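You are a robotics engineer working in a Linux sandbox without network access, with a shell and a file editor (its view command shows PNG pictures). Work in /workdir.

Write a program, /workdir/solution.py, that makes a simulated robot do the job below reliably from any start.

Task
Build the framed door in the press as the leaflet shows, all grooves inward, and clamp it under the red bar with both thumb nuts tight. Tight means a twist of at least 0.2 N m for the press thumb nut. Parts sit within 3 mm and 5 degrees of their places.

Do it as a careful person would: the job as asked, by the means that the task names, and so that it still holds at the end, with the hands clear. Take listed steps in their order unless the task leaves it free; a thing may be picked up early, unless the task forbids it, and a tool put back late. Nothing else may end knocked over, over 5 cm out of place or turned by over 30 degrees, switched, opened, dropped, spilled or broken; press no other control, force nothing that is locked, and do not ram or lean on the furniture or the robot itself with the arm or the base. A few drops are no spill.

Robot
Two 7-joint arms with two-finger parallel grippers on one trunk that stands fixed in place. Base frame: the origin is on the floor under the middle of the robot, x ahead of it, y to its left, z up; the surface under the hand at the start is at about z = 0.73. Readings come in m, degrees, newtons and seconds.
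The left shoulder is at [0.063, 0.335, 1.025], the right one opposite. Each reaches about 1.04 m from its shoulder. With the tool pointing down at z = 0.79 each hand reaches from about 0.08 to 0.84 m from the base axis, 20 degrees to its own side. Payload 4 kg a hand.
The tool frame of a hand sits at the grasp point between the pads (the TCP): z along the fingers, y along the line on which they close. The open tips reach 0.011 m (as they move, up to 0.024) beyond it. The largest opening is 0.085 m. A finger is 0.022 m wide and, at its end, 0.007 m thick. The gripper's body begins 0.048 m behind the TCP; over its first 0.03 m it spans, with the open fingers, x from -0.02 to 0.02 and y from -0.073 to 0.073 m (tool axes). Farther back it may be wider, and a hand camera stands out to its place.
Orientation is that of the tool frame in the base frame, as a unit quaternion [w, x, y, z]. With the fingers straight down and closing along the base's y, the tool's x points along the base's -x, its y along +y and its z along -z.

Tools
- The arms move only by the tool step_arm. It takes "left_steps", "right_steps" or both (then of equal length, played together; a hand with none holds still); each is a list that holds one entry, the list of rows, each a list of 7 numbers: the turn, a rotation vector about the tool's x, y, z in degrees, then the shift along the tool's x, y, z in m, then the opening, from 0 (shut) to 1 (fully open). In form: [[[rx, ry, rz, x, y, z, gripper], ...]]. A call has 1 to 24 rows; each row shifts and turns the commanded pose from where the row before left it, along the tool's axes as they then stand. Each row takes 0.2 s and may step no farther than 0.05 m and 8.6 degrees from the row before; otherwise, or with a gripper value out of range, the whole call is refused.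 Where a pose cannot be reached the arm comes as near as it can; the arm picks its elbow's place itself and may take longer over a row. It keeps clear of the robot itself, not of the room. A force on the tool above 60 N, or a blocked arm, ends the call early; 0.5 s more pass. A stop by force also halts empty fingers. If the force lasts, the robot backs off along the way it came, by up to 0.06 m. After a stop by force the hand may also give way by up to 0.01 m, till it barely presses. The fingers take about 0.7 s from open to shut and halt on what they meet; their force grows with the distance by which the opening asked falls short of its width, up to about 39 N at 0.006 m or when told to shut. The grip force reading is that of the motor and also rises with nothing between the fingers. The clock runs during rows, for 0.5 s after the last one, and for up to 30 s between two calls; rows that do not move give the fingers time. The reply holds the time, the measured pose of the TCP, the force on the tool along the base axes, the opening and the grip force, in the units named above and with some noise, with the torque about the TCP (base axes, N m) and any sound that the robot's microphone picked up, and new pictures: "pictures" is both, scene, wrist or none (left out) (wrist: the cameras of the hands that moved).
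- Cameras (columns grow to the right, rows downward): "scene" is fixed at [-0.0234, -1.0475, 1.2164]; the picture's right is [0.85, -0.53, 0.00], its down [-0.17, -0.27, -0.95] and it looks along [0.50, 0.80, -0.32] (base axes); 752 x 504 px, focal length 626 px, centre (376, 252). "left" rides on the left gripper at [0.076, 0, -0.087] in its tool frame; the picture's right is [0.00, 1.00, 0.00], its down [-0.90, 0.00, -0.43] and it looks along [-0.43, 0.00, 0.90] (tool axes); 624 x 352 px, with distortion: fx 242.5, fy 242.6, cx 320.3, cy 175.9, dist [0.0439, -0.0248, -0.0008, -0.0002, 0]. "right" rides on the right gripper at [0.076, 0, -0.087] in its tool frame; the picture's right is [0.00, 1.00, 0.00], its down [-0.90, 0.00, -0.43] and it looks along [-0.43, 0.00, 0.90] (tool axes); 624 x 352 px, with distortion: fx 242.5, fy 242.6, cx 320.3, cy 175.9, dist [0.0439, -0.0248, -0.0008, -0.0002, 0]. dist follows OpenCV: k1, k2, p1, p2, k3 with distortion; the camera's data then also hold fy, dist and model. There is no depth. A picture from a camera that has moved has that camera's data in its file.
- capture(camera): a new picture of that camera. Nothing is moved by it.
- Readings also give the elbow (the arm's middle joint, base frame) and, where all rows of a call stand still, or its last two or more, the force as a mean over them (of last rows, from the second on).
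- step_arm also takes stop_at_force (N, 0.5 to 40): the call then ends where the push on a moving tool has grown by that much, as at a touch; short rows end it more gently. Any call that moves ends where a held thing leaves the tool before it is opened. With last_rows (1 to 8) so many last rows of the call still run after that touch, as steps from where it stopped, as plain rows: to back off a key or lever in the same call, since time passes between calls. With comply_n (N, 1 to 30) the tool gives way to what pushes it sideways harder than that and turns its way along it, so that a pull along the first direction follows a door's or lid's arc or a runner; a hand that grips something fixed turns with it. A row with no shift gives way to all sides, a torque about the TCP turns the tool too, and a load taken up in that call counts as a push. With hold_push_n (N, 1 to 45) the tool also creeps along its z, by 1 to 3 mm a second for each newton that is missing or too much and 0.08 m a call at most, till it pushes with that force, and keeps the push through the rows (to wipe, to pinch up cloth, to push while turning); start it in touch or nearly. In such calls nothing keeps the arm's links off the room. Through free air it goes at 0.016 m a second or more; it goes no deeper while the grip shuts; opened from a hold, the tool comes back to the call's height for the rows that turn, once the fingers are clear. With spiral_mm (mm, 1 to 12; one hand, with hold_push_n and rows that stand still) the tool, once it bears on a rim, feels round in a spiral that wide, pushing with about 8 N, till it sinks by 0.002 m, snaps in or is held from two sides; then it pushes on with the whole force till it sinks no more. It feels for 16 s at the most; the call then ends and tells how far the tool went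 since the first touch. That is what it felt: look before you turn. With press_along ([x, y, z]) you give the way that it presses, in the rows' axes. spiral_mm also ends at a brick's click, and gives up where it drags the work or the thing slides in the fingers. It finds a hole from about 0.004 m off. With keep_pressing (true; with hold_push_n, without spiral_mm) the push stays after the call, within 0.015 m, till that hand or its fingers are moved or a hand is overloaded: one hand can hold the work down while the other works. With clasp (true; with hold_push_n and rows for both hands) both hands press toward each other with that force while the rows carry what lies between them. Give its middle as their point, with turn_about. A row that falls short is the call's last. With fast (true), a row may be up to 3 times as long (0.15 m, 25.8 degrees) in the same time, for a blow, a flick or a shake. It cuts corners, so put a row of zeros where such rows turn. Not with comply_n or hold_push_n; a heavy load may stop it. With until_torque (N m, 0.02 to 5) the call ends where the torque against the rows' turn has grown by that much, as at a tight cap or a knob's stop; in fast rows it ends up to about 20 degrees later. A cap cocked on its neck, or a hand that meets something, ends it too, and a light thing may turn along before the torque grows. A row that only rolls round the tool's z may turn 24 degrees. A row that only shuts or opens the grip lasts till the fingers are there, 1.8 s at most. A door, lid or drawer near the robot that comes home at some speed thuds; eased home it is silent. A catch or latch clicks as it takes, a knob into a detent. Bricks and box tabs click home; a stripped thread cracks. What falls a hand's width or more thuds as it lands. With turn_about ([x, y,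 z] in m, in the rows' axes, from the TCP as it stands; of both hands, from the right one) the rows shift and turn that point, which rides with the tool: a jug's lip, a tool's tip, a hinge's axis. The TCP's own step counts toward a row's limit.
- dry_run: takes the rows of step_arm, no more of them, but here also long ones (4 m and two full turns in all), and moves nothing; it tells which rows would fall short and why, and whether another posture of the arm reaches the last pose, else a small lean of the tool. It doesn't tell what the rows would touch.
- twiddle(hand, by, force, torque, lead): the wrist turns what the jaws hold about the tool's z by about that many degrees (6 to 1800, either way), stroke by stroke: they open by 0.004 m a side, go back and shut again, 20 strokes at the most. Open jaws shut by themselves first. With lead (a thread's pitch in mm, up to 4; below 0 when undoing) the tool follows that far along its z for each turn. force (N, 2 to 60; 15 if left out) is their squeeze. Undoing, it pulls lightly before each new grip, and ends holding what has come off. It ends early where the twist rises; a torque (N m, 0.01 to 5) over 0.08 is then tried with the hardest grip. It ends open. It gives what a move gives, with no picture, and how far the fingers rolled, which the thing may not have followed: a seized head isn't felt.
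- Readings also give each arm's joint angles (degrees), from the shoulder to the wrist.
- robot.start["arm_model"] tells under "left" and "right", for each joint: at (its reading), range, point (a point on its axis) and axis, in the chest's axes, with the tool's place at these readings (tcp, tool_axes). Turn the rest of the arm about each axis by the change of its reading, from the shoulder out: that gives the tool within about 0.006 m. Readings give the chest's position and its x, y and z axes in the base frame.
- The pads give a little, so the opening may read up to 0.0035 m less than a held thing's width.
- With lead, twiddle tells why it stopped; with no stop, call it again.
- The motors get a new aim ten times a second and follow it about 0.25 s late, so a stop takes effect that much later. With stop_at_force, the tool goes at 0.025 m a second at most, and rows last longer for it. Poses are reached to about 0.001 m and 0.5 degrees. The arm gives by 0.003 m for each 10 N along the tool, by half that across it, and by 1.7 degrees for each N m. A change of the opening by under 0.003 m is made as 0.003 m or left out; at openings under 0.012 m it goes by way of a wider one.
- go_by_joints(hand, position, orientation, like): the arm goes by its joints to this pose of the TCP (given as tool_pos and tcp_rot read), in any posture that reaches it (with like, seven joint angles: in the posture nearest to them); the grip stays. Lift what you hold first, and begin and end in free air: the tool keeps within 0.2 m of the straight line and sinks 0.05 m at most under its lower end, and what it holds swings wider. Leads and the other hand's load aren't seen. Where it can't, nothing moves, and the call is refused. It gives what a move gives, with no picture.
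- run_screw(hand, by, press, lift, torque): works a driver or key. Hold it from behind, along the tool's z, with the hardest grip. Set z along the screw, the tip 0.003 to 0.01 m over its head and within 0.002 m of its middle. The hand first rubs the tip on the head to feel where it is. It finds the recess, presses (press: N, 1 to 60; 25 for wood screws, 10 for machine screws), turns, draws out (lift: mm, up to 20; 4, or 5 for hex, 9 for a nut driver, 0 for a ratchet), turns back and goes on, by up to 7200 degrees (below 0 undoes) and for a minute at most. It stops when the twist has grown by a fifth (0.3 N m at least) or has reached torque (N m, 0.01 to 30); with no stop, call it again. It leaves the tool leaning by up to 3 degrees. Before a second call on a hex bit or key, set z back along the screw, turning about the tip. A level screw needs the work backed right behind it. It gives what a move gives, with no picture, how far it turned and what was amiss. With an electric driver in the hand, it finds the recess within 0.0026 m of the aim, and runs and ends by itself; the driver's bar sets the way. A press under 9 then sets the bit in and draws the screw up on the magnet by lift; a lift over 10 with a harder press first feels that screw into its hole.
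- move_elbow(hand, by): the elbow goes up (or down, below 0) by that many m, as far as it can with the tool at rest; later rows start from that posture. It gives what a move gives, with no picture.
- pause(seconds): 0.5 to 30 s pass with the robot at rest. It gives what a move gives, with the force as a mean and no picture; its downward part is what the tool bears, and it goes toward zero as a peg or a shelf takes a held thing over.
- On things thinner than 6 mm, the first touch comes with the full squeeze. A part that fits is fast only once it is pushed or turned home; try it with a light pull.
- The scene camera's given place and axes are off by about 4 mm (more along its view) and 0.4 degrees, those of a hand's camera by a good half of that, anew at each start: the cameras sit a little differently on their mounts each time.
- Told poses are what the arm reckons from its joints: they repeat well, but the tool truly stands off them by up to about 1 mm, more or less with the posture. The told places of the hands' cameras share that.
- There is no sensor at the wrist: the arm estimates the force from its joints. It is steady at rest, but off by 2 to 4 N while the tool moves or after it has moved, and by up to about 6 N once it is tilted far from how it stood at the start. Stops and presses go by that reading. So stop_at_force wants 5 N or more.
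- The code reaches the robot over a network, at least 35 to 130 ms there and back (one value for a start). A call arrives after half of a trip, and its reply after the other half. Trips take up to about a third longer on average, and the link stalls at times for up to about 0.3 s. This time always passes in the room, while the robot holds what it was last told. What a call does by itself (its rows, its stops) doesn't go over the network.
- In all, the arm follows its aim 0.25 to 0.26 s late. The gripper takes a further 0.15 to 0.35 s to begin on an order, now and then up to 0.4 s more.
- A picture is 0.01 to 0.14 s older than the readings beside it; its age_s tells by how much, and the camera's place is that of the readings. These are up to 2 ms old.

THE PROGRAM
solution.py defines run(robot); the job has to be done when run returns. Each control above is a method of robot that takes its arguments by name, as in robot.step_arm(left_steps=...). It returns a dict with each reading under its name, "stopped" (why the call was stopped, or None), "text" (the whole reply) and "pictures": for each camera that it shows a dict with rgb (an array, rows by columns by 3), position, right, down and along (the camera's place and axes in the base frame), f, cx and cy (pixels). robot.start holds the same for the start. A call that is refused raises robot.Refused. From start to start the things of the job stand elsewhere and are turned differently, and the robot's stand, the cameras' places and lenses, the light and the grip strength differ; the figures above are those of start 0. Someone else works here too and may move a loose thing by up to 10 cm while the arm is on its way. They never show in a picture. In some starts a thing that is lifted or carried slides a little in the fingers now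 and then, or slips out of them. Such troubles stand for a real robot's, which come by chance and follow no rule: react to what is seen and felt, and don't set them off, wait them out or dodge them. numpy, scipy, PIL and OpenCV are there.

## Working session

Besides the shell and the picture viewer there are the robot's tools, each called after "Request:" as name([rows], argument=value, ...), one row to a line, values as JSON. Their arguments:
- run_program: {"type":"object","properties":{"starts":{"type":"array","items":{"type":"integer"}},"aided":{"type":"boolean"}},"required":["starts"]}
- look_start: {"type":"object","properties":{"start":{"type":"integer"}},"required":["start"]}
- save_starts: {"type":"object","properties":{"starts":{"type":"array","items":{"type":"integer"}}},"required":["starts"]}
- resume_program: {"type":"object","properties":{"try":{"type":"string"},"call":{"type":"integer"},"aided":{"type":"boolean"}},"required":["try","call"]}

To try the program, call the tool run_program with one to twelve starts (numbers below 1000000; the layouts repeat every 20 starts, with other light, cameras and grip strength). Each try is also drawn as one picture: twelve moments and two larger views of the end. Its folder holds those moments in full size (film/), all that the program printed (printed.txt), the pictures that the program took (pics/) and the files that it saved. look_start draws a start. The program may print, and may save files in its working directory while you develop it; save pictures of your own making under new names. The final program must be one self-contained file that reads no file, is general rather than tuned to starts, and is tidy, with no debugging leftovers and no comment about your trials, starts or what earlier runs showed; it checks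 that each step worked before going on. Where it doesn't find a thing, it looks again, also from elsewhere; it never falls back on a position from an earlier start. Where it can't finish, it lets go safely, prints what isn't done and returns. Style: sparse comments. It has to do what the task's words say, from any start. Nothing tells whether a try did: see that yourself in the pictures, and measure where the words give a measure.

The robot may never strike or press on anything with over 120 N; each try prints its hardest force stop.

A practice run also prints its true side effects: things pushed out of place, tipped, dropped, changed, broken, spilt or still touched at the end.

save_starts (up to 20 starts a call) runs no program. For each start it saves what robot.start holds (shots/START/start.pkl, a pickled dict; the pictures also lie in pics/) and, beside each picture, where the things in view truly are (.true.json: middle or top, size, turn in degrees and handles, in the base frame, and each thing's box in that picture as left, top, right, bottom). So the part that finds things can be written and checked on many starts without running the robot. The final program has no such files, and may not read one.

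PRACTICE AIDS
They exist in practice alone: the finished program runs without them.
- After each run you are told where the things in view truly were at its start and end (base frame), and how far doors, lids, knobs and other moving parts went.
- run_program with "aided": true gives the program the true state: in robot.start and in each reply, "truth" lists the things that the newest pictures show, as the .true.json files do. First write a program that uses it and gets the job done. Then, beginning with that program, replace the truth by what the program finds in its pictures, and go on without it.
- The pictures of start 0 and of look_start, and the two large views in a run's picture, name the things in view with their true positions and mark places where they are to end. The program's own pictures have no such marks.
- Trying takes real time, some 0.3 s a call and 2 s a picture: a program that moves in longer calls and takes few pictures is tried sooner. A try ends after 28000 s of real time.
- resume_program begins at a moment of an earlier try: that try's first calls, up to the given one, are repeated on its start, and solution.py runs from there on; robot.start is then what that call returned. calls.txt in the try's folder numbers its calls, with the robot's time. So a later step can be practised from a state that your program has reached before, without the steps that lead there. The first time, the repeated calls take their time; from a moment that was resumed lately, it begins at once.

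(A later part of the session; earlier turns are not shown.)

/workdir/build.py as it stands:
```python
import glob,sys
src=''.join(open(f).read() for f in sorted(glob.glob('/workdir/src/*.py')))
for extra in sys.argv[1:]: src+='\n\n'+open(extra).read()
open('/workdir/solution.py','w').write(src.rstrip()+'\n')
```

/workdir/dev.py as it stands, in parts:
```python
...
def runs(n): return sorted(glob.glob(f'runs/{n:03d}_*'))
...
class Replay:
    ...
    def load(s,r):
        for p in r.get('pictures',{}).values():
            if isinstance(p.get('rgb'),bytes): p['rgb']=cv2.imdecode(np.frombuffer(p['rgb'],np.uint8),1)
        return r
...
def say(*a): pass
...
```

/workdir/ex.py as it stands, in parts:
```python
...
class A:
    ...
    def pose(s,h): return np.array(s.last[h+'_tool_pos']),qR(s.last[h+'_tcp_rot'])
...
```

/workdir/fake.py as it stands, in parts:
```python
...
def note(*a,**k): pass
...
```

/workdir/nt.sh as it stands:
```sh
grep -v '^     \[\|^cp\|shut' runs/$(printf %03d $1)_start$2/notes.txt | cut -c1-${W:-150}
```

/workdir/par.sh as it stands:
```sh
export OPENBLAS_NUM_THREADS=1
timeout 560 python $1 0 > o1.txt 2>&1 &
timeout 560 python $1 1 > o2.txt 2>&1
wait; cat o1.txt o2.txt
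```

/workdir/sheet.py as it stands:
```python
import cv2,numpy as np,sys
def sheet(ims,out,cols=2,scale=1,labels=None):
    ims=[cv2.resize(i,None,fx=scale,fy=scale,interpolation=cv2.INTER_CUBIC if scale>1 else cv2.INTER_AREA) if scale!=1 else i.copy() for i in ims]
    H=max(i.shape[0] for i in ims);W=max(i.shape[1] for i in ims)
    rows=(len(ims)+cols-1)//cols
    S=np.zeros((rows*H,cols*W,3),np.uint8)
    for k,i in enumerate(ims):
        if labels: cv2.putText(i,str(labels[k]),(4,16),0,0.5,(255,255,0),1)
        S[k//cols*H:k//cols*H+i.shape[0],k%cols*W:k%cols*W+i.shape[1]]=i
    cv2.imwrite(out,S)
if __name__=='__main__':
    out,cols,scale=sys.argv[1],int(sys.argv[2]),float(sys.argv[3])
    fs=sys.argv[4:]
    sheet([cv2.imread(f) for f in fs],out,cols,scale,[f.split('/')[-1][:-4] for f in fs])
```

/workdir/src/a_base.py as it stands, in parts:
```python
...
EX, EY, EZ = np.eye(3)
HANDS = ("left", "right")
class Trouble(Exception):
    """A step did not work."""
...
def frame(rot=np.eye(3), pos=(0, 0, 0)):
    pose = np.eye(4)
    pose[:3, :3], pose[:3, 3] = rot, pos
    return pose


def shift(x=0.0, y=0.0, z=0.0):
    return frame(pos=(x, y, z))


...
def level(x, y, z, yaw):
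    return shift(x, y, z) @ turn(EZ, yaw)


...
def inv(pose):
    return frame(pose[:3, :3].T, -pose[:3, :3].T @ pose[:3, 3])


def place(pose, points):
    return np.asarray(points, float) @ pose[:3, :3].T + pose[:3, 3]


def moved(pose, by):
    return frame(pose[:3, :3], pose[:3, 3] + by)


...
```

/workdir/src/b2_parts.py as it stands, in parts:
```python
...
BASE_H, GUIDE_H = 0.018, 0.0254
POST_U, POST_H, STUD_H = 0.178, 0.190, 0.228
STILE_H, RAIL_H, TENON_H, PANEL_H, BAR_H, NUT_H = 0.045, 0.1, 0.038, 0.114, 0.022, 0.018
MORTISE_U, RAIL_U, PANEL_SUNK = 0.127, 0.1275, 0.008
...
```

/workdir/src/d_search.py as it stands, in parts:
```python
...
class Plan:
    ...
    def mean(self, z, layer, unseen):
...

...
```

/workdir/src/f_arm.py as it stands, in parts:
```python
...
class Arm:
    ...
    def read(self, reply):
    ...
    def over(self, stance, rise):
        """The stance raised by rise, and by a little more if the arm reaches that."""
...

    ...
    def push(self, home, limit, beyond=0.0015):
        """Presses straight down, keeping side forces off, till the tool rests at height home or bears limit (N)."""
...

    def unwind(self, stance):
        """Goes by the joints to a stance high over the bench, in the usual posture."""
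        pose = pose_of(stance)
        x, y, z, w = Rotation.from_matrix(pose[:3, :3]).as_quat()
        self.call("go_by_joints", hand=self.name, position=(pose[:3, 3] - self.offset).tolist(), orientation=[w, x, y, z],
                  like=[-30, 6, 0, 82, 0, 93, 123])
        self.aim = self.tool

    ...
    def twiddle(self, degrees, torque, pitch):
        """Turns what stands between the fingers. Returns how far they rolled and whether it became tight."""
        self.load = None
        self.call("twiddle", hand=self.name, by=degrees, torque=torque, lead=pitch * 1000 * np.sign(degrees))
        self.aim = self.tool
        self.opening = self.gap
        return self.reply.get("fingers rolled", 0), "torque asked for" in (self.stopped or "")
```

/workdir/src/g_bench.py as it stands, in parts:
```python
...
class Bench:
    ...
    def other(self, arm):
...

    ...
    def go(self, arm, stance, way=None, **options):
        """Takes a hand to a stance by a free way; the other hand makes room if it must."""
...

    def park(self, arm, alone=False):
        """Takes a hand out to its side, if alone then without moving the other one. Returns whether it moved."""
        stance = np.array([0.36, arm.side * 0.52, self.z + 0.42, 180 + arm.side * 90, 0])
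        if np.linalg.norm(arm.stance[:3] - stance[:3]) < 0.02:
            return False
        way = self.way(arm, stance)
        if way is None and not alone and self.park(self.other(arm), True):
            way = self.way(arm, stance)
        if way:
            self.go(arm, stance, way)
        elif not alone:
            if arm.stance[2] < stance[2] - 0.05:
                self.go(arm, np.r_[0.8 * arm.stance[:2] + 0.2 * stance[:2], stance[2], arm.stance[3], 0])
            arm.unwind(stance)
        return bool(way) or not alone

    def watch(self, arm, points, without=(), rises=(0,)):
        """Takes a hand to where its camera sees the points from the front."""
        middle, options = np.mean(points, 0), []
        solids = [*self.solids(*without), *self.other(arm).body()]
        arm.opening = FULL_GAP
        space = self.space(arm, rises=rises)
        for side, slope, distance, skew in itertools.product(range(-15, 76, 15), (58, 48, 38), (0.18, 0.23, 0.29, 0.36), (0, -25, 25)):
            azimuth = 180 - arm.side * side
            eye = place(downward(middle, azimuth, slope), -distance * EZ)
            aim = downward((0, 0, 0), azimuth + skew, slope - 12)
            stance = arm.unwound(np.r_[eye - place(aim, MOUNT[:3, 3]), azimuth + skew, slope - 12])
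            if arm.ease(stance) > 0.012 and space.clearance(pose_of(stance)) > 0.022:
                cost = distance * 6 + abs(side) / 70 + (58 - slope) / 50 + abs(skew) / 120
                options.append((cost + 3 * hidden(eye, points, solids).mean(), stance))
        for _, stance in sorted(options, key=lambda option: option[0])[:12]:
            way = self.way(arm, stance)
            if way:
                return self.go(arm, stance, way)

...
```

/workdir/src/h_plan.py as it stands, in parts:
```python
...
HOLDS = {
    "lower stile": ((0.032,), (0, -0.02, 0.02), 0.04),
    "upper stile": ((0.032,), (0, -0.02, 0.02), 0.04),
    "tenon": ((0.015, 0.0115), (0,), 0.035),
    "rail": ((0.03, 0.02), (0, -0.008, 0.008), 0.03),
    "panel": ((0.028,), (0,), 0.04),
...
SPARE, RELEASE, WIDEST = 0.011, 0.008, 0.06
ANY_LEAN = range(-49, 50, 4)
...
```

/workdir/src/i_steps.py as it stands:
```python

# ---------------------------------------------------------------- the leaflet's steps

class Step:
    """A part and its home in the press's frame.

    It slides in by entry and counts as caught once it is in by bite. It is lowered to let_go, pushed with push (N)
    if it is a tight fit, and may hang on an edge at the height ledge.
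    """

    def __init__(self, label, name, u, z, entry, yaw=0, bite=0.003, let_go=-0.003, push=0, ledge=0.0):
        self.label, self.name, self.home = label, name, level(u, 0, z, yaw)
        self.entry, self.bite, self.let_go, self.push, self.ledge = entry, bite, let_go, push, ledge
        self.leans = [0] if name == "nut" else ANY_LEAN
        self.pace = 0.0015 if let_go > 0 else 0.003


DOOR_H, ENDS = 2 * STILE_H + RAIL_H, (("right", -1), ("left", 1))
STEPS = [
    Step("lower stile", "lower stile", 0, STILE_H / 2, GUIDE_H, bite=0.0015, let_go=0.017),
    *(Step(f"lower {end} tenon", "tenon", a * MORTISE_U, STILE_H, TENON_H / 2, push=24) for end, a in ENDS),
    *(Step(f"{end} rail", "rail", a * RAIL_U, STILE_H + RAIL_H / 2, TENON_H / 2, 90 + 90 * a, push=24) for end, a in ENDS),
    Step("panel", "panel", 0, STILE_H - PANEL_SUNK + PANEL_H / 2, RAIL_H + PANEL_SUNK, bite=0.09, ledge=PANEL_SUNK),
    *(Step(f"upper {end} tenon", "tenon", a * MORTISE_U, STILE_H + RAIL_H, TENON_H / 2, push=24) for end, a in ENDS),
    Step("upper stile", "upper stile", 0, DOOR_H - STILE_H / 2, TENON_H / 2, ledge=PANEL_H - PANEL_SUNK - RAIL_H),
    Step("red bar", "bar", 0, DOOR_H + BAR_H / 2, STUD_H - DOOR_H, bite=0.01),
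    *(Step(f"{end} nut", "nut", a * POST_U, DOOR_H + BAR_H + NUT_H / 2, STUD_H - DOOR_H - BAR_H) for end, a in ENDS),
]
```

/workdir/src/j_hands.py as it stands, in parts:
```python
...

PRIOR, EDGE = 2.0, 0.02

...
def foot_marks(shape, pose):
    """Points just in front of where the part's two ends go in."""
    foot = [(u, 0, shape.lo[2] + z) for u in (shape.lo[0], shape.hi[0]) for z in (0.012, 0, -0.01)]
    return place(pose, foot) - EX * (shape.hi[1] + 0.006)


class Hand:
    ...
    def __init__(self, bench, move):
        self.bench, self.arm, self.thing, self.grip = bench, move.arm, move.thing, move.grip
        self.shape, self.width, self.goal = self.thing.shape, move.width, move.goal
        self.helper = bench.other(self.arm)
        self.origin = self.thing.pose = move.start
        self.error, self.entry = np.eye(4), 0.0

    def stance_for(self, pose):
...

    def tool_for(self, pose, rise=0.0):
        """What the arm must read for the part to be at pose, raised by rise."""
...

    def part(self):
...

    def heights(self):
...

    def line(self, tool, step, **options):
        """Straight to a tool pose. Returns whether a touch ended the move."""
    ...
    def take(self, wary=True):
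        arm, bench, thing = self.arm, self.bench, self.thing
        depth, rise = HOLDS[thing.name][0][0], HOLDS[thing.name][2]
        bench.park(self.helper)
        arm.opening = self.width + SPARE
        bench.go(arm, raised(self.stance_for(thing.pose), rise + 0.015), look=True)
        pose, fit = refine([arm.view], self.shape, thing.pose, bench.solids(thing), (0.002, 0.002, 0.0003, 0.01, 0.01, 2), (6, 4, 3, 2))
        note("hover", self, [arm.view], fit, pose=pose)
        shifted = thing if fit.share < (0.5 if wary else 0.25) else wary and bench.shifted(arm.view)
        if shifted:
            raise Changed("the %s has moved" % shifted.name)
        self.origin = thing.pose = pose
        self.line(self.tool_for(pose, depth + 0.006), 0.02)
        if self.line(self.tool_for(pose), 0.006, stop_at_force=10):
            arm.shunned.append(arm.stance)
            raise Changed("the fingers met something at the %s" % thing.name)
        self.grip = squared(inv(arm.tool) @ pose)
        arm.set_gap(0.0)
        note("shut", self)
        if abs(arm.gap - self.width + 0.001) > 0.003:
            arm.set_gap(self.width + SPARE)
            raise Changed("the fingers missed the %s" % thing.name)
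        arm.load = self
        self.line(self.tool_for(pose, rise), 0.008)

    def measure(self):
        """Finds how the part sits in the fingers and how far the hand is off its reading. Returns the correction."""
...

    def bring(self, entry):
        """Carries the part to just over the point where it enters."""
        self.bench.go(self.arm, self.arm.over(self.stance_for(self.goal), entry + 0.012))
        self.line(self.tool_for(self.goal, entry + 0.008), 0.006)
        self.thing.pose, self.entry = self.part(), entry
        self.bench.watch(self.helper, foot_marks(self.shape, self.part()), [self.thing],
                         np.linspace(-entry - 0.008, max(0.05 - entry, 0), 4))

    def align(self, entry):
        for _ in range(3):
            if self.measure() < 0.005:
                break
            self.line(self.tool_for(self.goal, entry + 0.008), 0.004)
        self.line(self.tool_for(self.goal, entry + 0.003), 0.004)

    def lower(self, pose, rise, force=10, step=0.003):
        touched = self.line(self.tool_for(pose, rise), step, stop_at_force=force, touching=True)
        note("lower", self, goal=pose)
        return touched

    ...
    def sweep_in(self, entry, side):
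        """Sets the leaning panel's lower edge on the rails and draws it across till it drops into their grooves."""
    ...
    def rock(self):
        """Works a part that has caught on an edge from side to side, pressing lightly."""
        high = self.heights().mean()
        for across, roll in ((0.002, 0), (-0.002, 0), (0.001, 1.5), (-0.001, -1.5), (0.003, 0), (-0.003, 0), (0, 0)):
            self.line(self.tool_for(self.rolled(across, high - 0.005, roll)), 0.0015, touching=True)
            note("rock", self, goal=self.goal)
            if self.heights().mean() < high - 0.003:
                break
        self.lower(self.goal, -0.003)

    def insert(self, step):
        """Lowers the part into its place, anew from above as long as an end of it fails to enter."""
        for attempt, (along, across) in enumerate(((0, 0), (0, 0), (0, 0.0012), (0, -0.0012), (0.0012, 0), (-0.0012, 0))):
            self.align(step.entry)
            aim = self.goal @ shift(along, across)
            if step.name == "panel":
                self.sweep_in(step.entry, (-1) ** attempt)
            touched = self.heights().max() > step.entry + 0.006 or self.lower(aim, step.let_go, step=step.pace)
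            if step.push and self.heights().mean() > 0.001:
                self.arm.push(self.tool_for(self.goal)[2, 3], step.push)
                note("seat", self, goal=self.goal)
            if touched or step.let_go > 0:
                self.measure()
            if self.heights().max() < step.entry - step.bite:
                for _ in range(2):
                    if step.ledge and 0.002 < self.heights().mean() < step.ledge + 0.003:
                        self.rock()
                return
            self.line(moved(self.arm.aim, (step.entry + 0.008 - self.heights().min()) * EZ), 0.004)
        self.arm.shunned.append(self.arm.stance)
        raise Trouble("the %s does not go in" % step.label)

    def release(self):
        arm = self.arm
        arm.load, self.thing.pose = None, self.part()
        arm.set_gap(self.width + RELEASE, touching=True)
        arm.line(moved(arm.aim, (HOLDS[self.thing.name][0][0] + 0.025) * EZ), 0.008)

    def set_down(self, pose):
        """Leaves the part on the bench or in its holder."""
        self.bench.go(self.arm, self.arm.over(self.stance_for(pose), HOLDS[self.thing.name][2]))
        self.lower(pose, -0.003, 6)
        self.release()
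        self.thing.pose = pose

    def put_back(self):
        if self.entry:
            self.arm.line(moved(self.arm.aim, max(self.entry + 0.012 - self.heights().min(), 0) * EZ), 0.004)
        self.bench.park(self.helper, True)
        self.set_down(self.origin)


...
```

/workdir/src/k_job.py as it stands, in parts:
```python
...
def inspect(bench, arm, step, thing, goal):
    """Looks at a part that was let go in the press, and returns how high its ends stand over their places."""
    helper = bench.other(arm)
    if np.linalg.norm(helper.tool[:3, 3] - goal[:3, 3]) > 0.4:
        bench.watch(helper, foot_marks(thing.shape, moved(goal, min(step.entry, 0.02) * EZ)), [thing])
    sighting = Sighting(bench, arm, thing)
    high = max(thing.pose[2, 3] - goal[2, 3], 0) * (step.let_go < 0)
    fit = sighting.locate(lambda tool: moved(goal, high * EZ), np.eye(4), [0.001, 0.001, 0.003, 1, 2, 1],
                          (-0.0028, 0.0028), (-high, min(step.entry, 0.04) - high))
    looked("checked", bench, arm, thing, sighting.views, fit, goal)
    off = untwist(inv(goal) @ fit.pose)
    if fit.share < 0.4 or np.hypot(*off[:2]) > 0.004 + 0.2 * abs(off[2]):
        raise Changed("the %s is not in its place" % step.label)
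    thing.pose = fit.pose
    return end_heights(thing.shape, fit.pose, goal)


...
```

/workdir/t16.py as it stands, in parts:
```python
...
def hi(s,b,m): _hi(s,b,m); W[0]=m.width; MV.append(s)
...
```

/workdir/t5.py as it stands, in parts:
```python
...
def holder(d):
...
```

```bash
cd /workdir && bash nt.sh 20 41 | tail -16; cat > tj.py <<'E'
exec(open('dev.py').read())
for d in runs(int(sys.argv[1])):
    log=pickle.load(open(d+'/log.pkl','rb'))
    for h in HANDS:
        J=np.array([r[h+'_joint angles'] for n,k,r in log if h+'_joint angles' in r]); 
        print(d[-7:],h,'min',J.min(0).round(),'max',J.max(0).round(), 'j1>75: %d%%'%(100*(abs(J[:,0])>75).mean()))
    for i,(n,k,r) in enumerate(log):
        if n=='twiddle': print(i,k,{a:b for a,b in r.items() if not a.startswith(('left','right','chest','pictures','truth','text'))}, r[k['hand']+'_tool_pos'], r[k['hand']+'_moment'])
E
python tj.py 20
```

```text
   way right [  0.4   -0.36   1.08 180.     0.  ] row 3 (row 3: joint 1, 7 at its end (1 is at the shoulder); short by 0.041 m and 22.0 degrees; anoth
   way right [  0.4   -0.36   1.08 180.     0.  ] row 3 (row 3: joint 1, 7 at its end (1 is at the shoulder); short by 0.041 m and 22.0 degrees; anoth
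   way right [  0.51  -0.6    1.1  155.     0.  ] row 1, 2 (row 1: joint 1, 7 at its end (1 is at the shoulder); short by 0.007 m and 3.0 degrees; ano
   way right [  0.51  -0.6    1.1  155.     0.  ] row 1, 2 (row 1: joint 1, 7 at its end (1 is at the shoulder); short by 0.007 m and 3.0 degrees; ano
362 survey missing ['bar']
   way right [  0.39  -0.33   1.08 180.    -3.01] row 3 (row 3: joint 1, 7 at its end (1 is at the shoulder); short by 0.033 m and 16.0 degrees; anoth
   way right [  0.39  -0.33   1.08 180.    -3.01] row 3 (row 3: joint 1, 7 at its end (1 is at the shoulder); short by 0.033 m and 16.0 degrees; anoth
   way right [  0.5   -0.53   1.1  155.    -7.56] row 2 (row 2: joint 1, 7 at its end (1 is at the shoulder); short by 0.072 m and 32.0 degrees; anoth
   way right [  0.5   -0.53   1.1  155.    -7.56] row 2 (row 2: joint 1, 7 at its end (1 is at the shoulder); short by 0.072 m and 32.0 degrees; anoth
389 survey missing ['bar']
   way right [  0.39  -0.36   1.08 180.     1.6 ] row 8 (row 8: joint 7 at its end (1 is at the shoulder); short by 0.008 m and 15.0 degrees; another 
   way right [  0.39  -0.36   1.08 180.     1.6 ] row 9 (row 9: joint 7 at its end (1 is at the shoulder); short by 0.008 m and 15.0 degrees; another 
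   way right [  0.52  -0.58   1.1  155.     2.52] row 7 (row 7: joint 1, 7 at its end (1 is at the shoulder); short by 0.036 m and 28.0 degrees; anoth
   way right [  0.52  -0.58   1.1  155.     2.52] row 8 (row 8: joint 1, 7 at its end (1 is at the shoulder); short by 0.035 m and 28.0 degrees; anoth
415 survey missing ['bar']
TROUBLE 415 no bar is to be seen
start40 left min [ -89.  -15. -139.   34.  -57.   25. -152.] max [ 81.  68.  26. 125. 121. 100. 145.] j1>75: 7%
start40 right min [-172.  -81. -173.   43.  -81.   12. -158.] max [-42.  36. -50. 135.  44. 109. 176.] j1>75: 98%
392 {'hand': 'right', 'by': 1800, 'torque': 0.4, 'lead': np.float64(1.25)} {'stopped': None, 'clock': 769.5, 'fingers rolled': 1030.0, 'strokes': 6} [0.4828, -0.3585, 0.9938] [-0.16, 0.07, 0.09]
394 {'hand': 'right', 'by': 1800, 'torque': 0.4, 'lead': np.float64(1.25)} {'stopped': None, 'clock': 830.0, 'fingers rolled': 720.0, 'strokes': 5} [0.4827, -0.3582, 0.9878] [-0.25, -0.06, 0.08]
396 {'hand': 'right', 'by': 1800, 'torque': 0.4, 'lead': np.float64(1.25)} {'stopped': None, 'clock': 912.3, 'fingers rolled': 656.0, 'strokes': 8} [0.4832, -0.3586, 0.9904] [-0.15, -0.09, 0.07]
398 {'hand': 'right', 'by': 1800, 'torque': 0.4, 'lead': np.float64(1.25)} {'stopped': 'the twist at the wrist rose to the torque asked for', 'clock': 925.5, 'fingers rolled': 1.0, 'strokes': 2} [0.4824, -0.358, 0.991] [-0.18, -0.22, 0.16]
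463 {'hand': 'right', 'by': 1800, 'torque': 0.4, 'lead': np.float64(1.25)} {'stopped': None, 'clock': 1111.8, 'fingers rolled': 970.0, 'strokes': 6} [0.4829, -0.0023, 0.9943] [-0.21, 0.05, 0.13]
465 {'hand': 'right', 'by': 1800, 'torque': 0.4, 'lead': np.float64(1.25)} {'stopped': None, 'clock': 1185.1, 'fingers rolled': 900.0, 'strokes': 6} [0.4826, -0.0022, 0.9878] [-0.04, 0.13, 0.13]
467 {'hand': 'right', 'by': 1800, 'torque': 0.4, 'lead': np.float64(1.25)} {'stopped': 'the twist at the wrist rose to the torque asked for', 'clock': 1225.2, 'fingers rolled': 296.0, 'strokes': 4} [0.4831, -0.0023, 0.9911] [-0.38, 0.41, 0.18]
480 {'hand': 'right', 'by': 1800, 'torque': 0.4, 'lead': np.float64(1.25)} {'stopped': 'the twist at the wrist rose to the torque asked for', 'clock': 1279.5, 'fingers rolled': 291.0, 'strokes': 4} [0.4824, -0.3578, 0.9899] [0.02, 0.12, 0.09]
start41 left min [-166.  -73. -150.   36.  -72.   21. -105.] max [ 65.  68.   2. 109.  90. 114. 174.] j1>75: 48%
start41 right min [-171.  -76. -154.   45.  -73.   28. -149.] max [ 38.  71.   0. 126.  71. 111. 175.] j1>75: 63%
start43 left min [ -40.   -3.  -53.   46.  -33.   23. -158.] max [ 72.  51.  23. 131.  65. 100. 164.] j1>75: 0%
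start43 right min [ -18.  -18.  -35.   38.  -28.   36. -121.] max [ 71.  65.  42. 127.  57.  96. 176.] j1>75: 0%
start44 left min [ -89.    6.  -79.   36.  -20.   43. -116.] max [ 47.  68.   6. 104.  89. 110. 168.] j1>75: 3%
start44 right min [ -42.    5.  -41.   19.  -26.   31. -134.] max [ 63.  69.  33. 136. 102. 110. 175.] j1>75: 0%
```

```bash
cd /workdir && python - <<'E'
exec(open('dev.py').read())
log=pickle.load(open('runs/020_start41/log.pkl','rb'))
k=[i for i,(n,a,r) in enumerate(log) if r.get('truth')]
r=log[k[40]][2]
print(r['truth'][:3])
for i in k:
    if 295<i<345:
        print(i,[(t['centre'],t['yaw'],t['tilt']) for t in log[i][2]['truth'] if t['name']=='clamp bar'])
E
cat t19.py; tail -20 runs/020_start40/calls.txt | cut -c1-150
```

```text
[{'name': 'door stile', 'centre': [0.534, -0.18, 0.821], 'size': [0.3, 0.018, 0.045], 'yaw': 90.0, 'tilt': 0, 'foot_top_z': [0.798, 0.843]}, {'name': 'door stile', 'centre': [0.385, -0.389, 0.752], 'size': [0.3, 0.018, 0.045], 'yaw': -86.0, 'tilt': 180, 'foot_top_z': [0.73, 0.775]}, {'name': 'door rail', 'centre': [0.418, 0.167, 0.78], 'size': [0.045, 0.018, 0.1], 'yaw': 4.0, 'tilt': 0, 'foot_top_z': [0.73, 0.83]}]
296 [([0.448, -0.247, 0.741], -89.0, 0)]
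297 [([0.448, -0.247, 0.741], -89.0, 0)]
298 [([0.448, -0.247, 0.741], -89.0, 0)]
299 [([0.448, -0.247, 0.741], -89.0, 0)]
300 [([0.448, -0.247, 0.741], -89.0, 0)]
301 [([0.448, -0.247, 0.741], -89.0, 0)]
302 [([0.448, -0.247, 0.741], -89.0, 0)]
303 [([0.448, -0.247, 0.741], -89.0, 0)]
304 [([0.448, -0.247, 0.741], -89.0, 0)]
305 [([0.448, -0.247, 0.741], -89.0, 0)]
306 [([0.448, -0.247, 0.741], -89.0, 0)]
307 [([0.448, -0.247, 0.741], -89.0, 0)]
308 [([0.448, -0.247, 0.741], -89.0, 0)]
309 [([0.448, -0.247, 0.741], -89.0, 0)]
310 [([0.448, -0.247, 0.741], -89.0, 0)]
311 [([0.448, -0.247, 0.741], -89.0, 0)]
312 [([0.448, -0.247, 0.741], -89.0, 0)]
313 [([0.448, -0.247, 0.741], -89.0, 0)]
314 [([0.448, -0.247, 0.741], -89.0, 0)]
315 [([0.448, -0.247, 0.741], -89.0, 0)]
316 [([0.448, -0.247, 0.741], -89.0, 0)]
317 [([0.447, -0.247, 0.741], -89.0, 0)]
318 [([0.447, -0.247, 0.771], -89.0, 0)]
319 [([0.447, -0.247, 0.771], -89.0, 0)]
320 [([0.482, -0.2, 0.99], 177.0, 5)]
321 [([0.532, -0.178, 1.011], 90.0, 1)]
322 [([0.533, -0.178, 0.993], 90.0, 1)]
323 [([0.533, -0.178, 0.993], 90.0, 1)]
324 [([0.533, -0.178, 0.994], 90.0, 1)]
325 [([0.533, -0.178, 0.994], 90.0, 1)]
326 [([0.533, -0.178, 0.994], 90.0, 1)]
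327 [([0.535, -0.18, 0.989], 90.0, 1)]
328 [([0.535, -0.181, 0.969], 90.0, 6)]
329 [([0.535, -0.181, 0.969], 90.0, 6)]
330 [([0.535, -0.181, 0.969], 90.0, 6)]
331 [([0.531, -0.181, 0.969], 91.0, 8)]
332 [([0.531, -0.181, 0.969], 91.0, 8)]
333 [([0.531, -0.181, 0.969], 91.0, 8)]
334 [([0.531, -0.181, 0.969], 91.0, 8)]
335 [([0.531, -0.181, 0.969], 91.0, 8)]
336 [([0.531, -0.181, 0.969], 91.0, 8)]
337 [([0.531, -0.181, 0.969], 91.0, 8)]
338 [([0.531, -0.181, 0.969], 91.0, 8)]
339 [([0.531, -0.181, 0.969], 91.0, 8)]
340 [([0.531, -0.181, 0.969], 91.0, 8)]
341 [([0.531, -0.181, 0.969], 91.0, 8)]
342 [([0.531, -0.181, 0.969], 91.0, 8)]
343 [([0.531, -0.181, 0.969], 91.0, 8)]
344 [([0.531, -0.181, 0.969], 91.0, 8)]
exec(open('dev.py').read())
# in-hand search on stored sights with made-up slides
pads=shift(z=.012); L=[0.002, 0.0004, 0.002, 0.15, 2.0, 0.15]
FLAT,PRIOR,EDGE=map(float,os.environ.get('P','1,2,.02').split(','))
rng=np.random.default_rng(0); R={}; names=os.environ.get('N','tenon').split(',')
for d in (runs(20)+runs(17))[int(sys.argv[1])::2]:
  for a,s in sightings(d,('measure',)):
    if a['name'] not in names or d.endswith('43') and a['call'] in range(245,400) or d.endswith('41') and a['call'] in(108,326): continue
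    grip=a['grip']
    if d.endswith('43') and a['call']==241: grip=pads@shift(z=-.009)@inv(pads)@grip
    f=s.fit(lambda t:t@pads,inv(pads)@grip,np.zeros(6),L); true=f.pose; grip=inv(s.views[0].tool@f.error)@true
    if a['name']=='tenon' and (true[2,3]-.793)%.1<.02: continue
    out=[]; t=time.time()
    for k in range(6):
        z=[0,.25,.25,.6,1,1][k]; dd=np.array([rng.uniform(-.006,.006),0,rng.uniform(-.012,.002),0,rng.uniform(-10,10),0])*z
        g=pads@twist(dd)@inv(pads)@grip
        f=s.locate(lambda t:t@pads,inv(pads)@g,L,(-0.0098, 0.0098), (-0.0098, 0.0154)); out.append(round(1e3*apart(s.thing.shape,f.pose,true),1))
    R.setdefault(a['name'],[]).append(out)
    if max(out)>2.5 and 'V' in os.environ: print(d[-2:],a['call'],a['name'],round((time.time()-t)/6,1),*out)
for n,r in R.items(): print(n,len(r),(np.array(r)>2.5).sum(0),(np.array(r)>1.5).sum(0))
464 1112.6 s step_arm
465 1185.1 s twiddle
466 1185.9 s step_arm
467 1225.2 s twiddle
468 1226.8 s step_arm
469 1227.0 s dry_run
470 1232.3 s step_arm
471 1233.7 s step_arm
472 1234.9 s step_arm
473 1236.1 s step_arm
474 1237.1 s dry_run
475 1242.5 s step_arm
476 1243.9 s step_arm
477 1244.0 s dry_run
478 1247.9 s step_arm
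479 1250.0 s step_arm
480 1279.5 s twiddle
481 1281.0 s step_arm
482 1281.1 s dry_run
483 1285.5 s step_arm
```

```bash
cd /workdir && python - <<'E'
exec(open('dev.py').read())
log=pickle.load(open('runs/020_start40/log.pkl','rb'))
last=None
for i in range(386,len(log)):
    r=log[i][2]
    x=[(t['centre'],t['yaw'],{k:v for k,v in t.items() if k not in('name','centre','yaw','size','tilt','foot_top_z')}) for t in r.get('truth',[]) if 'nut' in t['name'] and t['centre'][2]>.9]
    if x and (x!=last or log[i][0]=='twiddle'): print(i,log[i][0],x); last=x
for i in (0,1,2,3,4,5,6): print(i,log[i][0],log[i][2].get('right_joint angles'),log[i][2].get('right_tool_pos'),log[i][2].get('left_joint angles'))
for l in range(20):
    s=pickle.load(open(f'shots/{l}/start.pkl','rb')); print(l,np.round(s['left_joint angles'][:3]),np.round(s['right_joint angles'][:3]),end=' | ')
E
cat runs/020_start40/printed.txt; ls runs/020_start40/pics | head -3
```

```text
386 step_arm [([0.483, -0.358, 0.988], -106.0, {})]
387 step_arm [([0.483, -0.358, 0.977], -106.0, {})]
392 twiddle [([0.483, -0.358, 0.973], -55.0, {})]
394 twiddle [([0.483, -0.358, 0.971], -55.0, {})]
396 twiddle [([0.483, -0.358, 0.969], -110.0, {})]
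398 twiddle [([0.483, -0.358, 0.969], -110.0, {})]
448 step_arm [([0.483, -0.358, 0.969], -110.0, {}), ([0.46, -0.309, 1.016], 7.0, {})]
449 step_arm [([0.483, -0.358, 0.969], -110.0, {}), ([0.483, -0.002, 1.01], 157.0, {})]
450 step_arm [([0.483, -0.358, 0.969], -110.0, {}), ([0.483, -0.002, 0.994], 157.0, {})]
451 dry_run [([0.483, -0.358, 0.969], -110.0, {}), ([0.483, -0.002, 0.993], 157.0, {})]
456 step_arm [([0.483, -0.358, 0.969], -110.0, {}), ([0.482, -0.003, 0.987], 157.0, {})]
457 step_arm [([0.483, -0.358, 0.969], -110.0, {}), ([0.483, -0.002, 0.977], 159.0, {})]
461 step_arm [([0.483, -0.358, 0.969], -110.0, {}), ([0.483, -0.002, 0.977], 160.0, {})]
463 twiddle [([0.483, -0.358, 0.969], -110.0, {}), ([0.483, -0.002, 0.974], -85.0, {})]
465 twiddle [([0.483, -0.358, 0.969], -110.0, {}), ([0.483, -0.002, 0.97], 95.0, {})]
467 twiddle [([0.483, -0.358, 0.969], -110.0, {}), ([0.483, -0.002, 0.969], 146.0, {})]
480 twiddle [([0.483, -0.358, 0.969], -119.0, {}), ([0.483, -0.002, 0.969], 146.0, {})]
0 start [-41.8, 20.2, -82.7, 81.7, 20.1, 95.2, 141.4] [0.3981, -0.2309, 1.1434] [28.5, 6.1, -6.4, 73.4, 0.7, 100.4, 145.4]
1 dry_run None None None
2 step_arm [-82.6, 13.3, -64.6, 80.1, 12.1, 94.2, 109.4] [0.3594, -0.5201, 1.1497] [28.5, 6.1, -6.4, 73.4, 0.7, 100.4, 145.4]
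3 dry_run None None None
4 step_arm [-82.7, 13.2, -64.7, 80.2, 12.1, 94.1, 109.6] [0.3593, -0.5203, 1.1496] [34.6, 11.3, -11.1, 87.8, 2.2, 81.1, 134.2]
5 dry_run None None None
6 step_arm [-82.7, 13.2, -64.7, 80.2, 12.1, 94.1, 109.6] [0.3594, -0.5201, 1.1496] [13.5, 13.4, 1.5, 81.0, -0.3, 85.5, 143.1]
0 [33.  6. -1.] [-10.  16. -44.] | 1 [  0.  14. -30.] [-28.  18. -64.] | 2 [64. 15. 96.] [ 35.  16. -10.] | 3 [107. -34.  70.] [48. 20.  2.] | 4 [-47.  37. -94.] [ 21.  24. -21.] | 5 [35.  9. -3.] [-14.  15. -46.] | 6 [-53.  29. -82.] [41. 15. -1.] | 7 [-59.  21. -98.] [36.  9. -1.] | 8 [32.  4. -0.] [  8.  19. -29.] | 9 [33.  6. -2.] [32.  7. -4.] | 10 [-36.  12. -65.] [ 15.  20. -24.] | 11 [ -0.  19. -39.] [135. -21.  91.] | 12 [ 27.   9. -11.] [-14.  16. -50.] | 13 [133. -29.  78.] [35.  9. -3.] | 14 [-18.  10. -45.] [41. 14.  0.] | 15 [63. 18. 94.] [40. 18. -6.] | 16 [-11.   2.  -0.] [44. 18. -0.] | 17 [117. -39.  74.] [42. 15. -0.] | 18 [-42.  23. -85.] [ 16.  20. -23.] | 19 [ -3.   9. -25.] [ -4.  15. -37.] | no free way for the right hand
The door is built and clamped.
000_left.json
000_left.png
000_right.json
```

```bash
cd /workdir && cp -r src src_bak2 && python - <<'E'
import re
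def sub(f,a,b):
    s=open(f).read(); assert s.count(a)==1,(f,a,s.count(a)); open(f,'w').write(s.replace(a,b))
f='src/j_hands.py'
s=open(f).read()
i=s.index('    def bring(self, entry):'); j=s.index('    def lower(self, pose')
s=s[:i]+'''    def bring(self, entry):
        """Carries the part to over the point where it enters, and the other hand's camera to the front of it."""
        self.bench.go(self.arm, self.arm.over(self.stance_for(self.goal), entry + 0.012))
        self.thing.pose, self.entry = self.part(), entry
        self.hover = self.heights().mean()
        self.bench.watch(self.helper, foot_marks(self.shape, moved(self.goal, entry * EZ)), [self.thing],
                         np.linspace(-self.hover, max(0.06 - self.hover, 0), 4))

    def align(self):
        for _ in range(3):
            if self.measure() < 0.005:
                break
            self.line(self.tool_for(self.goal, self.entry + 0.012), 0.004)
        self.line(self.tool_for(self.goal, self.entry + 0.009), 0.005)
        self.line(self.tool_for(self.goal, self.entry + 0.003), 0.003)

'''+s[j:]
i=s.index('    def insert(self, step):'); j=s.index('    def release(self):')
s=s[:i]+'''    def enter(self, step, aim, side):
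        """Lowers the part a little way into its place. Returns whether both its ends went in."""
        if step.name == "panel":
            self.sweep_in(step.entry, side)
        elif self.shape.hi[0] > 0.1:
            self.lower(aim, step.entry - 0.008, step=0.0015)
            self.measure()
        elif self.lower(aim, -0.003) and step.push and self.heights().mean() < step.entry + 0.0015:
            self.arm.push(self.tool_for(self.goal)[2, 3], step.push)
            note("seat", self, goal=self.goal)
        return self.heights().max() < step.entry - step.bite

    def insert(self, step):
        """Lowers the part into its place, anew from above as long as it fails to enter."""
        for attempt, (along, across) in enumerate(((0, 0), (0, 0), (0, 0.0012), (0, -0.0012), (0.0012, 0), (-0.0012, 0))):
            self.align()
            if self.enter(step, self.goal @ shift(along, across), (-1) ** attempt):
                break
            self.line(moved(self.arm.aim, (step.entry + 0.012 - self.heights().min()) * EZ), 0.004)
        else:
            self.arm.shunned.append(self.arm.stance)
            raise Trouble("the %s does not go in" % step.label)
        if step.guided and self.lower(self.goal, -0.003):
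            self.measure()
            for _ in range(2):
                if 0.002 < self.heights().mean() < step.ledge + 0.003:
                    self.rock()

'''+s[j:]
open(f,'w').write(s)
sub(f,'''        bench.park(self.helper)
        arm.opening = self.width + SPARE
''','''        bench.park(self.helper)
        if arm.wound(75):
            bench.park(arm)
        arm.opening = self.width + SPARE
''')
sub(f,'''    def set_down(self, pose):
        """Leaves the part on the bench or in its holder."""
        self.bench.go(self.arm, self.arm.over(self.stance_for(pose), HOLDS[self.thing.name][2]))''','''    def set_down(self, pose, **options):
        """Leaves the part on the bench or in its holder."""
        self.bench.go(self.arm, self.arm.over(self.stance_for(pose), HOLDS[self.thing.name][2]), **options)''')
sub(f,'self.set_down(self.origin)','self.set_down(self.origin, stop_at_force=18)')
sub(f,'PRIOR, EDGE = 2.0, 0.02','PRIOR, EDGE = 2.0, 0.05')
sub(f,'self.error, self.entry = np.eye(4), 0.0','self.error, self.entry = np.eye(4), 0.0')
sub(f,'''        self.hover = self.heights().mean()
''','''        high = self.heights().mean()
''')
sub(f,'np.linspace(-self.hover, max(0.06 - self.hover, 0), 4)','np.linspace(-high, max(0.06 - high, 0), 4)')
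sub(f,'for z in (0.012, 0, -0.01)]','for z in (0.03, 0.012, -0.003)]')
f='src/i_steps.py'
s=open(f).read()
s='''

# ---------------------------------------------------------------- the leaflet's steps

class Step:
    """A part and its home in the press's frame.

    It slides in by entry and counts as caught once it is in by bite. A tight fit is pushed with push (N).
    A guided part is lowered all the way by the hand, and may hang on an edge at the height ledge.
    """

    def __init__(self, label, name, u, z, entry, yaw=0, bite=0.0035, push=0, guided=False, ledge=0.0):
        self.label, self.name, self.home = label, name, level(u, 0, z, yaw)
        self.entry, self.bite, self.push, self.guided, self.ledge = entry, bite, push, guided, ledge
        self.leans = [0] if name == "nut" else ANY_LEAN


DOOR_H, ENDS = 2 * STILE_H + RAIL_H, (("right", -1), ("left", 1))
STEPS = [
    Step("lower stile", "lower stile", 0, STILE_H / 2, GUIDE_H, bite=0.0015),
    *(Step(f"lower {end} tenon", "tenon", a * MORTISE_U, STILE_H, TENON_H / 2, push=17) for end, a in ENDS),
    *(Step(f"{end} rail", "rail", a * RAIL_U, STILE_H + RAIL_H / 2, TENON_H / 2, 90 + 90 * a, push=20) for end, a in ENDS),
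    Step("panel", "panel", 0, STILE_H - PANEL_SUNK + PANEL_H / 2, RAIL_H + PANEL_SUNK, guided=True, ledge=PANEL_SUNK),
    *(Step(f"upper {end} tenon", "tenon", a * MORTISE_U, STILE_H + RAIL_H, TENON_H / 2, push=17) for end, a in ENDS),
    Step("upper stile", "upper stile", 0, DOOR_H - STILE_H / 2, TENON_H / 2, guided=True, ledge=PANEL_H - PANEL_SUNK - RAIL_H),
    Step("red bar", "bar", 0, DOOR_H + BAR_H / 2, STUD_H - DOOR_H, guided=True),
    *(Step(f"{end} nut", "nut", a * POST_U, DOOR_H + BAR_H + NUT_H / 2, STUD_H - DOOR_H - BAR_H) for end, a in ENDS),
]
'''
open(f,'w').write(s)
f='src/k_job.py'
sub(f,'high = max(thing.pose[2, 3] - goal[2, 3], 0) * (step.let_go < 0)','high = max(thing.pose[2, 3] - goal[2, 3], 0) * (step.name != "lower stile")')
sub(f,"foot_marks(thing.shape, moved(goal, min(step.entry, 0.02) * EZ))","foot_marks(thing.shape, moved(goal, 0.01 * EZ))")
f='src/f_arm.py'
sub(f,'''    def unwind(self, stance):''','''    def wound(self, degrees):
        """Whether the upper arm is rolled by more than so much from the posture with the elbow up."""
        return abs(self.joints[2]) > degrees

    def unwind(self, stance):''')
sub(f,'like=[-30, 6, 0, 82, 0, 93, 123])','like=[-28, 12, 0, 76, 0, 92, 127])')
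sub(f,'torque=torque, lead=','force=30, torque=torque, lead=')
f='src/g_bench.py'
s=open(f).read()
i=s.index('    def park(self'); j=s.index('    def watch(self')
s=s[:i]+'''    def park(self, arm, alone=False):
        """Takes a hand out to its side, if alone then without moving the other one. Returns whether it moved."""
        stance = np.array([0.4, arm.side * 0.52, self.z + 0.42, 180 + arm.side * 90, 0])
        if np.linalg.norm(arm.stance[:3] - stance[:3]) < 0.02:
            return False
        way = self.way(arm, stance)
        if way is None and not alone and self.park(self.other(arm), True):
            way = self.way(arm, stance)
        if way:
            self.go(arm, stance, way)
        elif alone:
            return False
        elif arm.stance[2] < stance[2] - 0.05:
            self.go(arm, np.r_[0.8 * arm.stance[:2] + 0.2 * stance[:2], stance[2], arm.stance[3], 0])
        if not way or arm.wound(35):
            before = arm.joints
            arm.unwind(stance)
            say('   unwind', arm.name, np.round(before), np.round(arm.joints), arm.stopped)
        return True

'''+s[j:]
open(f,'w').write(s)
E
grep -n "let_go\|pace\|\.bite" src/*.py; cat fake.py | head -70; cat t16.py
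```

```text
src/b1_shapes.py:15:        for s in np.linspace(0, 1, count + 2)[1:-1]:
src/b1_shapes.py:51:        for a in np.linspace(0, 2 * np.pi, count, endpoint=False):
src/b1_shapes.py:57:        self.rods.append((np.linspace((x, y, z0), (x, y, z1), 14)[1:-1], radius))
src/b1_shapes.py:75:        return np.array(list(itertools.product(np.linspace(-1, 1, 5) * half[0], [np.sign(eye[1]) * self.hi[1]], np.linspace(-1, 1, 16) * half[2])))
src/b2_parts.py:31:    s.spots = list(itertools.product(*(np.linspace(-h, h, 2 * n + 1)[1::2] for h, n in zip(half, counts))))
src/b2_parts.py:111:    s.spots = [left * a + top * k for a in np.linspace(-0.95, 0.95, 10) for k in (0.02, 0.33)]
src/c_view.py:165:        for scale in np.geomspace(radius, max(0.2 * radius, 0.35), 6):
src/d_search.py:102:    keep = keep[np.linspace(0, len(keep) - 1, min(len(keep), 120)).astype(int)]
src/d_search.py:154:        keep = np.unique(np.linspace(0, len(index) - 1, min(len(index), 110)).astype(int))
src/e_space.py:2:# ---------------------------------------------------------------- free space
src/e_space.py:29:    return np.linspace(a, b, int(span(a, b) / 0.012) + 2)[1:]
src/e_space.py:65:        grid = np.stack(np.meshgrid(*(np.linspace(a, b, int((b - a) / spacing) + 2) for a, b in zip(lo, hi))), -1)
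src/e_space.py:71:class Space:
src/f_arm.py:10:    way = [blend(a, b, s) for a, b in zip(poses, poses[1:]) for s in np.linspace(0, 1, 21)]
src/f_arm.py:132:            poses += [pose_of(last)] * pauses * bool(poses) + [pose_of(s) for s in np.linspace(last, stance, count + 1)[1:]]
src/g_bench.py:54:    def space(self, arm, gap=None, load=None, grip=None, without=(), rises=(0,)):
src/g_bench.py:55:        """Free space for an arm; load is a thing held at grip. The other hand counts as raised by each of rises."""
src/g_bench.py:64:            cuts = np.linspace(0, 1, int(size.max() / 0.03) + 2)
src/g_bench.py:70:        return Space(arm, clouds, self.z, wall, arm.opening if gap is None else gap, boxes)
src/g_bench.py:75:        space = self.space(arm, hand.width, hand.thing, hand.grip) if hand else self.space(arm)
src/g_bench.py:77:            way = space.route(start, stance, cruise)
src/g_bench.py:120:        space = self.space(arm, rises=rises)
src/g_bench.py:126:            if arm.ease(stance) > 0.012 and space.clearance(pose_of(stance)) > 0.022:
src/h_plan.py:49:        self.known, self.spaces = {}, {}
src/h_plan.py:65:            if gap not in self.spaces:
src/h_plan.py:66:                self.spaces[gap] = self.bench.space(self.arm, gap, without=[self.thing], rises=())
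src/h_plan.py:67:            room = min(room, self.spaces[gap].clearance(pose_of(raised(stance, height))))
src/i_steps.py:14:        self.entry, self.bite, self.push, self.guided, self.ledge = entry, bite, push, guided, ledge
src/j_hands.py:46:            offsets, poses = lattice(anchor, tail, across, along, np.linspace(-12, 12, 2 * int(np.linalg.norm(shape.hi) * 140) + 5))
src/j_hands.py:168:                         np.linspace(-high, max(0.06 - high, 0), 4))
src/j_hands.py:215:        return self.heights().max() < step.entry - step.bite
src/k_job.py:12:    space = bench.space(arm, move.width, move.thing, move.grip, rises=())
src/k_job.py:13:    return space.route(raised(start, HOLDS[name][2]), arm.over(goal, rise)) is not None
exec(open('dev.py').read())
def note(*a,**k): pass
trace=looked=surveyed=checkpoint=say=note
LOG=[]
def mm(v): return v
class Fake:
    """perfect kinematics, no pictures"""
    class Refused(Exception): pass
    def __init__(s,layout):
        s.start=dict(NoRobot(layout).start); s.start['pictures']={}; s.r=dict(s.start); s.T={}; s.n=0; s.rows=0; s.hook=None; s.az={}
        for h in HANDS:
            w,x,y,z=s.r[h+'_tcp_rot']; s.T[h]=frame(Rotation.from_quat([x,y,z,w]).as_matrix(),s.r[h+'_tool_pos'])
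        s.arms={h:Arm(s,h) for h in HANDS}; s.az={h:s.arms[h].stance[3] for h in HANDS}
    def dry_run(s,**k): return {}
    def twiddle(s,**k): return dict(s.r,stopped='torque asked for')
    def step_arm(s,**k):
        s.n+=1
        for h in HANDS:
            for r in k.get(h+'_steps',[[]])[0]:
                assert np.linalg.norm(r[3:6])<=.05 and np.linalg.norm(r[:3])<=8.6,r
                s.T[h]=s.T[h]@twist([*r[3:6],*r[:3]]); s.r[h+'_finger_gap']=r[6]*.085; s.rows+=1; s.az[h]=stance_of(s.T[h],s.az[h])[3]
            T=s.T[h]; x,y,z,w=Rotation.from_matrix(T[:3,:3]).as_quat(); s.r[h+'_tcp_rot']=[w,x,y,z]; s.r[h+'_tool_pos']=T[:3,3].copy()
            a=s.arms[h]; wr=T[:3,3]-WRIST*T[:3,2]
            s.r[h+'_elbow']=wr-FOREARM*a.forearm(wr); s.r[h+'_joint angles']=[0]*6+[a.side*(a.unwound_azimuth(stance_of(T))-s.az[h])]
        if s.hook: s.hook(s)
        return dict(s.r,stopped=None)
def fakebench(L):
    t=truebench(L); b=Bench(Fake(L)); b.things=t.things; b.press=t.press; return b
exec(open('fake.py').read())
OK=Fit(np.zeros(18),np.zeros(18),[100],[100])
def refine(views,shape,pose,*a,**k): return pose,OK
Hand.measure=lambda s: 0
Bench.shifted=lambda s,v: None
def inspect(bench,arm,step,thing,goal):
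    thing.pose=goal; FAR.append(np.linalg.norm(bench.other(arm).tool[:3,3]-goal[:3,3])); return np.zeros(2)
Arm.push=lambda *a,**k: None
W=[0]; FAR=[]; MV=[]
_hi=Hand.__init__
def hi(s,b,m): _hi(s,b,m); W[0]=m.width; MV.append(s)
Hand.__init__=hi
def hook(f):
    for h in HANDS:
        if f.r[h+'_finger_gap']==0: f.r[h+'_finger_gap']=W[0]
for L in (range(int(sys.argv[1]),20,2) if len(sys.argv)<3 else map(int,sys.argv[1:])):
    b=fakebench(L); b.robot.hook=hook; out=[]; t0=time.time()
    for a in b.arms: b.park(a)
    for st in STEPS:
        goal=b.press.pose@st.home; MV.clear()
        try:
            fit_part(b,st,True); h=MV[-1]
            out.append(f"{st.name[:1]}{'D'*(len(MV)-1)}:{h.arm.name[0].upper()}{h.arm.stance[4]:.0f}"+('/NOWATCH' if FAR[-1]>.4 and st.name!='nut' else ''))
            if st.name=='tenon':
                try: W[0]=0; pressing_pose(b,h.thing,place(goal,(0,0,.019)),.03)
                except Trouble: out.append('NOPRESS')
        except Trouble as e:
            if len(sys.argv)>2: import traceback; traceback.print_exc()
            out.append(f'[{st.label}: {e}]'); t=b.loose(st.name)[0]; t.pose=goal; t.fixed=True
            b2=fakebench(L); b2.things=b.things; b2.press=b.press; b=b2; b.robot.hook=hook
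    retighten(b,min((t for t in b.things if t.name == "nut"), key=lambda t: t.pose[1, 3])); clear_hands(b)
    print(L,b.press.pose[:2,3].round(2),round(time.time()-t0),b.robot.rows,*out,flush=True)
```

```bash
cd /workdir && python - <<'E'
def sub(f,a,b):
    s=open(f).read(); assert s.count(a)==1,(f,a,s.count(a)); open(f,'w').write(s.replace(a,b))
f='src/j_hands.py'
sub(f,'''                break
            self.line(moved(self.arm.aim, (step.entry + 0.012 - self.heights().min()) * EZ), 0.004)''','''                break
            self.grip = inv(self.arm.tool @ self.error) @ moved(self.part(), min(step.entry - self.heights().min(), 0) * EZ)
            self.line(moved(self.arm.aim, (step.entry + 0.012 - self.heights().min()) * EZ), 0.004)''')
E
bash par.sh t16.py; python build.py xlog.py
```

```text
0 [ 0.48 -0.18] 20 1871 l:L3 t:R11 t:L11 r:R11 rD:L11 p:R3 t:R3 t:R3 u:L19 b:R3 n:R0 n:L0
2 [ 0.48 -0.03] 15 1841 l:L3 t:R11 t:L11 r:L11 r:L11 p:R3 t:L3 t:L3 u:L3 b:R3 n:R0 nD:L-0
4 [ 0.63 -0.08] 17 1737 l:R3 t:R11 t:L11 r:L35 r:L7 p:R3 t:R27/NOWATCH t:L3 u:R3 b:R3 n:R0 nD:L0
6 [ 0.58 -0.08] 16 1844 l:L3 t:R11 t:L11 r:L23 r:L11 p:R3 t:R23 t:L3 u:R3 b:R3 n:R-0 nD:L-0
8 [ 0.53 -0.13] 11 1686 l:R3 t:L19 t:L11 r:R11 r:R3 p:R3 t:R3 t:L3 u:R3 b:R3 n:R0 n:L-0
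10 [ 0.63 -0.08] 18 1721 l:R3 t:L31 t:L11 r:L35 r:L7 p:R7 t:L39 t:L3 u:R3 b:R3 n:R-0 nD:L0
12 [ 0.48 -0.18] 11 1755 l:L3 t:R11 t:L11 r:R11 r:L11 p:R3 t:R3 t:L3 u:R19 b:R3 n:R0 n:R-0
14 [ 0.48 -0.13] 10 1724 l:L3 t:L11 t:L11 r:L15 r:L3 p:R3 t:R3 t:L3 u:L-1 b:R3 n:R-0 n:R0
16 [ 0.48 -0.03] 9 1762 l:L3 t:L11 t:L11 r:L11 r:L11 p:R3 t:L3 t:L3 u:L3 b:R3 n:R0 n:L0
18 [ 0.63 -0.13] 27 1916 l:R3 t:R11 t:L11 r:L43 r:L3 p:R3 t:R23 t:L11 u:R3 b:R3 nD:R0 nD:L0
1 [ 0.53 -0.18] 10 1737 l:R3 t:R11 t:L19 r:R11 r:L11 p:R3 t:R3 t:L3 u:R3 b:R7 n:R0 n:R-0
3 [ 0.48 -0.03] 11 1733 l:R-5 t:L11 t:L11 r:R11 r:L11 p:R3 t:L3 t:L3 u:L3 b:R3 n:R-0 n:R0
5 [ 0.48 -0.18] 12 1728 l:R19 t:R11 t:L11 r:R11 r:L-25 p:R3 t:R3 t:L3 u:L-5 b:R3 n:R-0 n:R0
7 [ 0.58 -0.13] 12 1692 l:R3 t:R11 t:L11 r:L31 r:L11 p:R3 t:R15 t:L3 u:R3 b:R3 n:R0 n:R-0
9 [ 0.64 -0.13] 30 1955 l:R3 t:R11 t:R11 rD:R11 rD:R11 p:R3 t:R3 t:L11 u:R3 b:R3 n:R0 nD:L-0
11 [ 0.63 -0.18] 10 1724 l:R3 t:R11 t:R23 r:R3 r:L11 p:R3 t:R3 t:L15 u:R3 b:R3 n:R0 n:R0
13 [ 0.59 -0.08] 17 1856 l:L3 t:R11 t:L11 r:R11 r:L11 p:R3 t:R15 t:L3 u:R3 b:R3 n:R0 nD:L0
15 [ 0.48 -0.08] 10 1770 l:R11 t:L15 t:R23 r:R11 r:L11 p:R3 t:R3 t:L3 u:L3 b:R3 n:R-0 n:L0
17 [ 0.48 -0.03] 11 1726 l:L3 t:L11 t:L11 r:L11 r:L11 p:R3 t:L3 t:L3 u:L3 b:R3 n:R0 n:R-0
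19 [ 0.58 -0.13] 10 1585 l:R3 t:R11 t:L11 r:R15 r:R3 p:R3 t:R3 t:L3 u:R3 b:R3 n:R0 n:R-0
```

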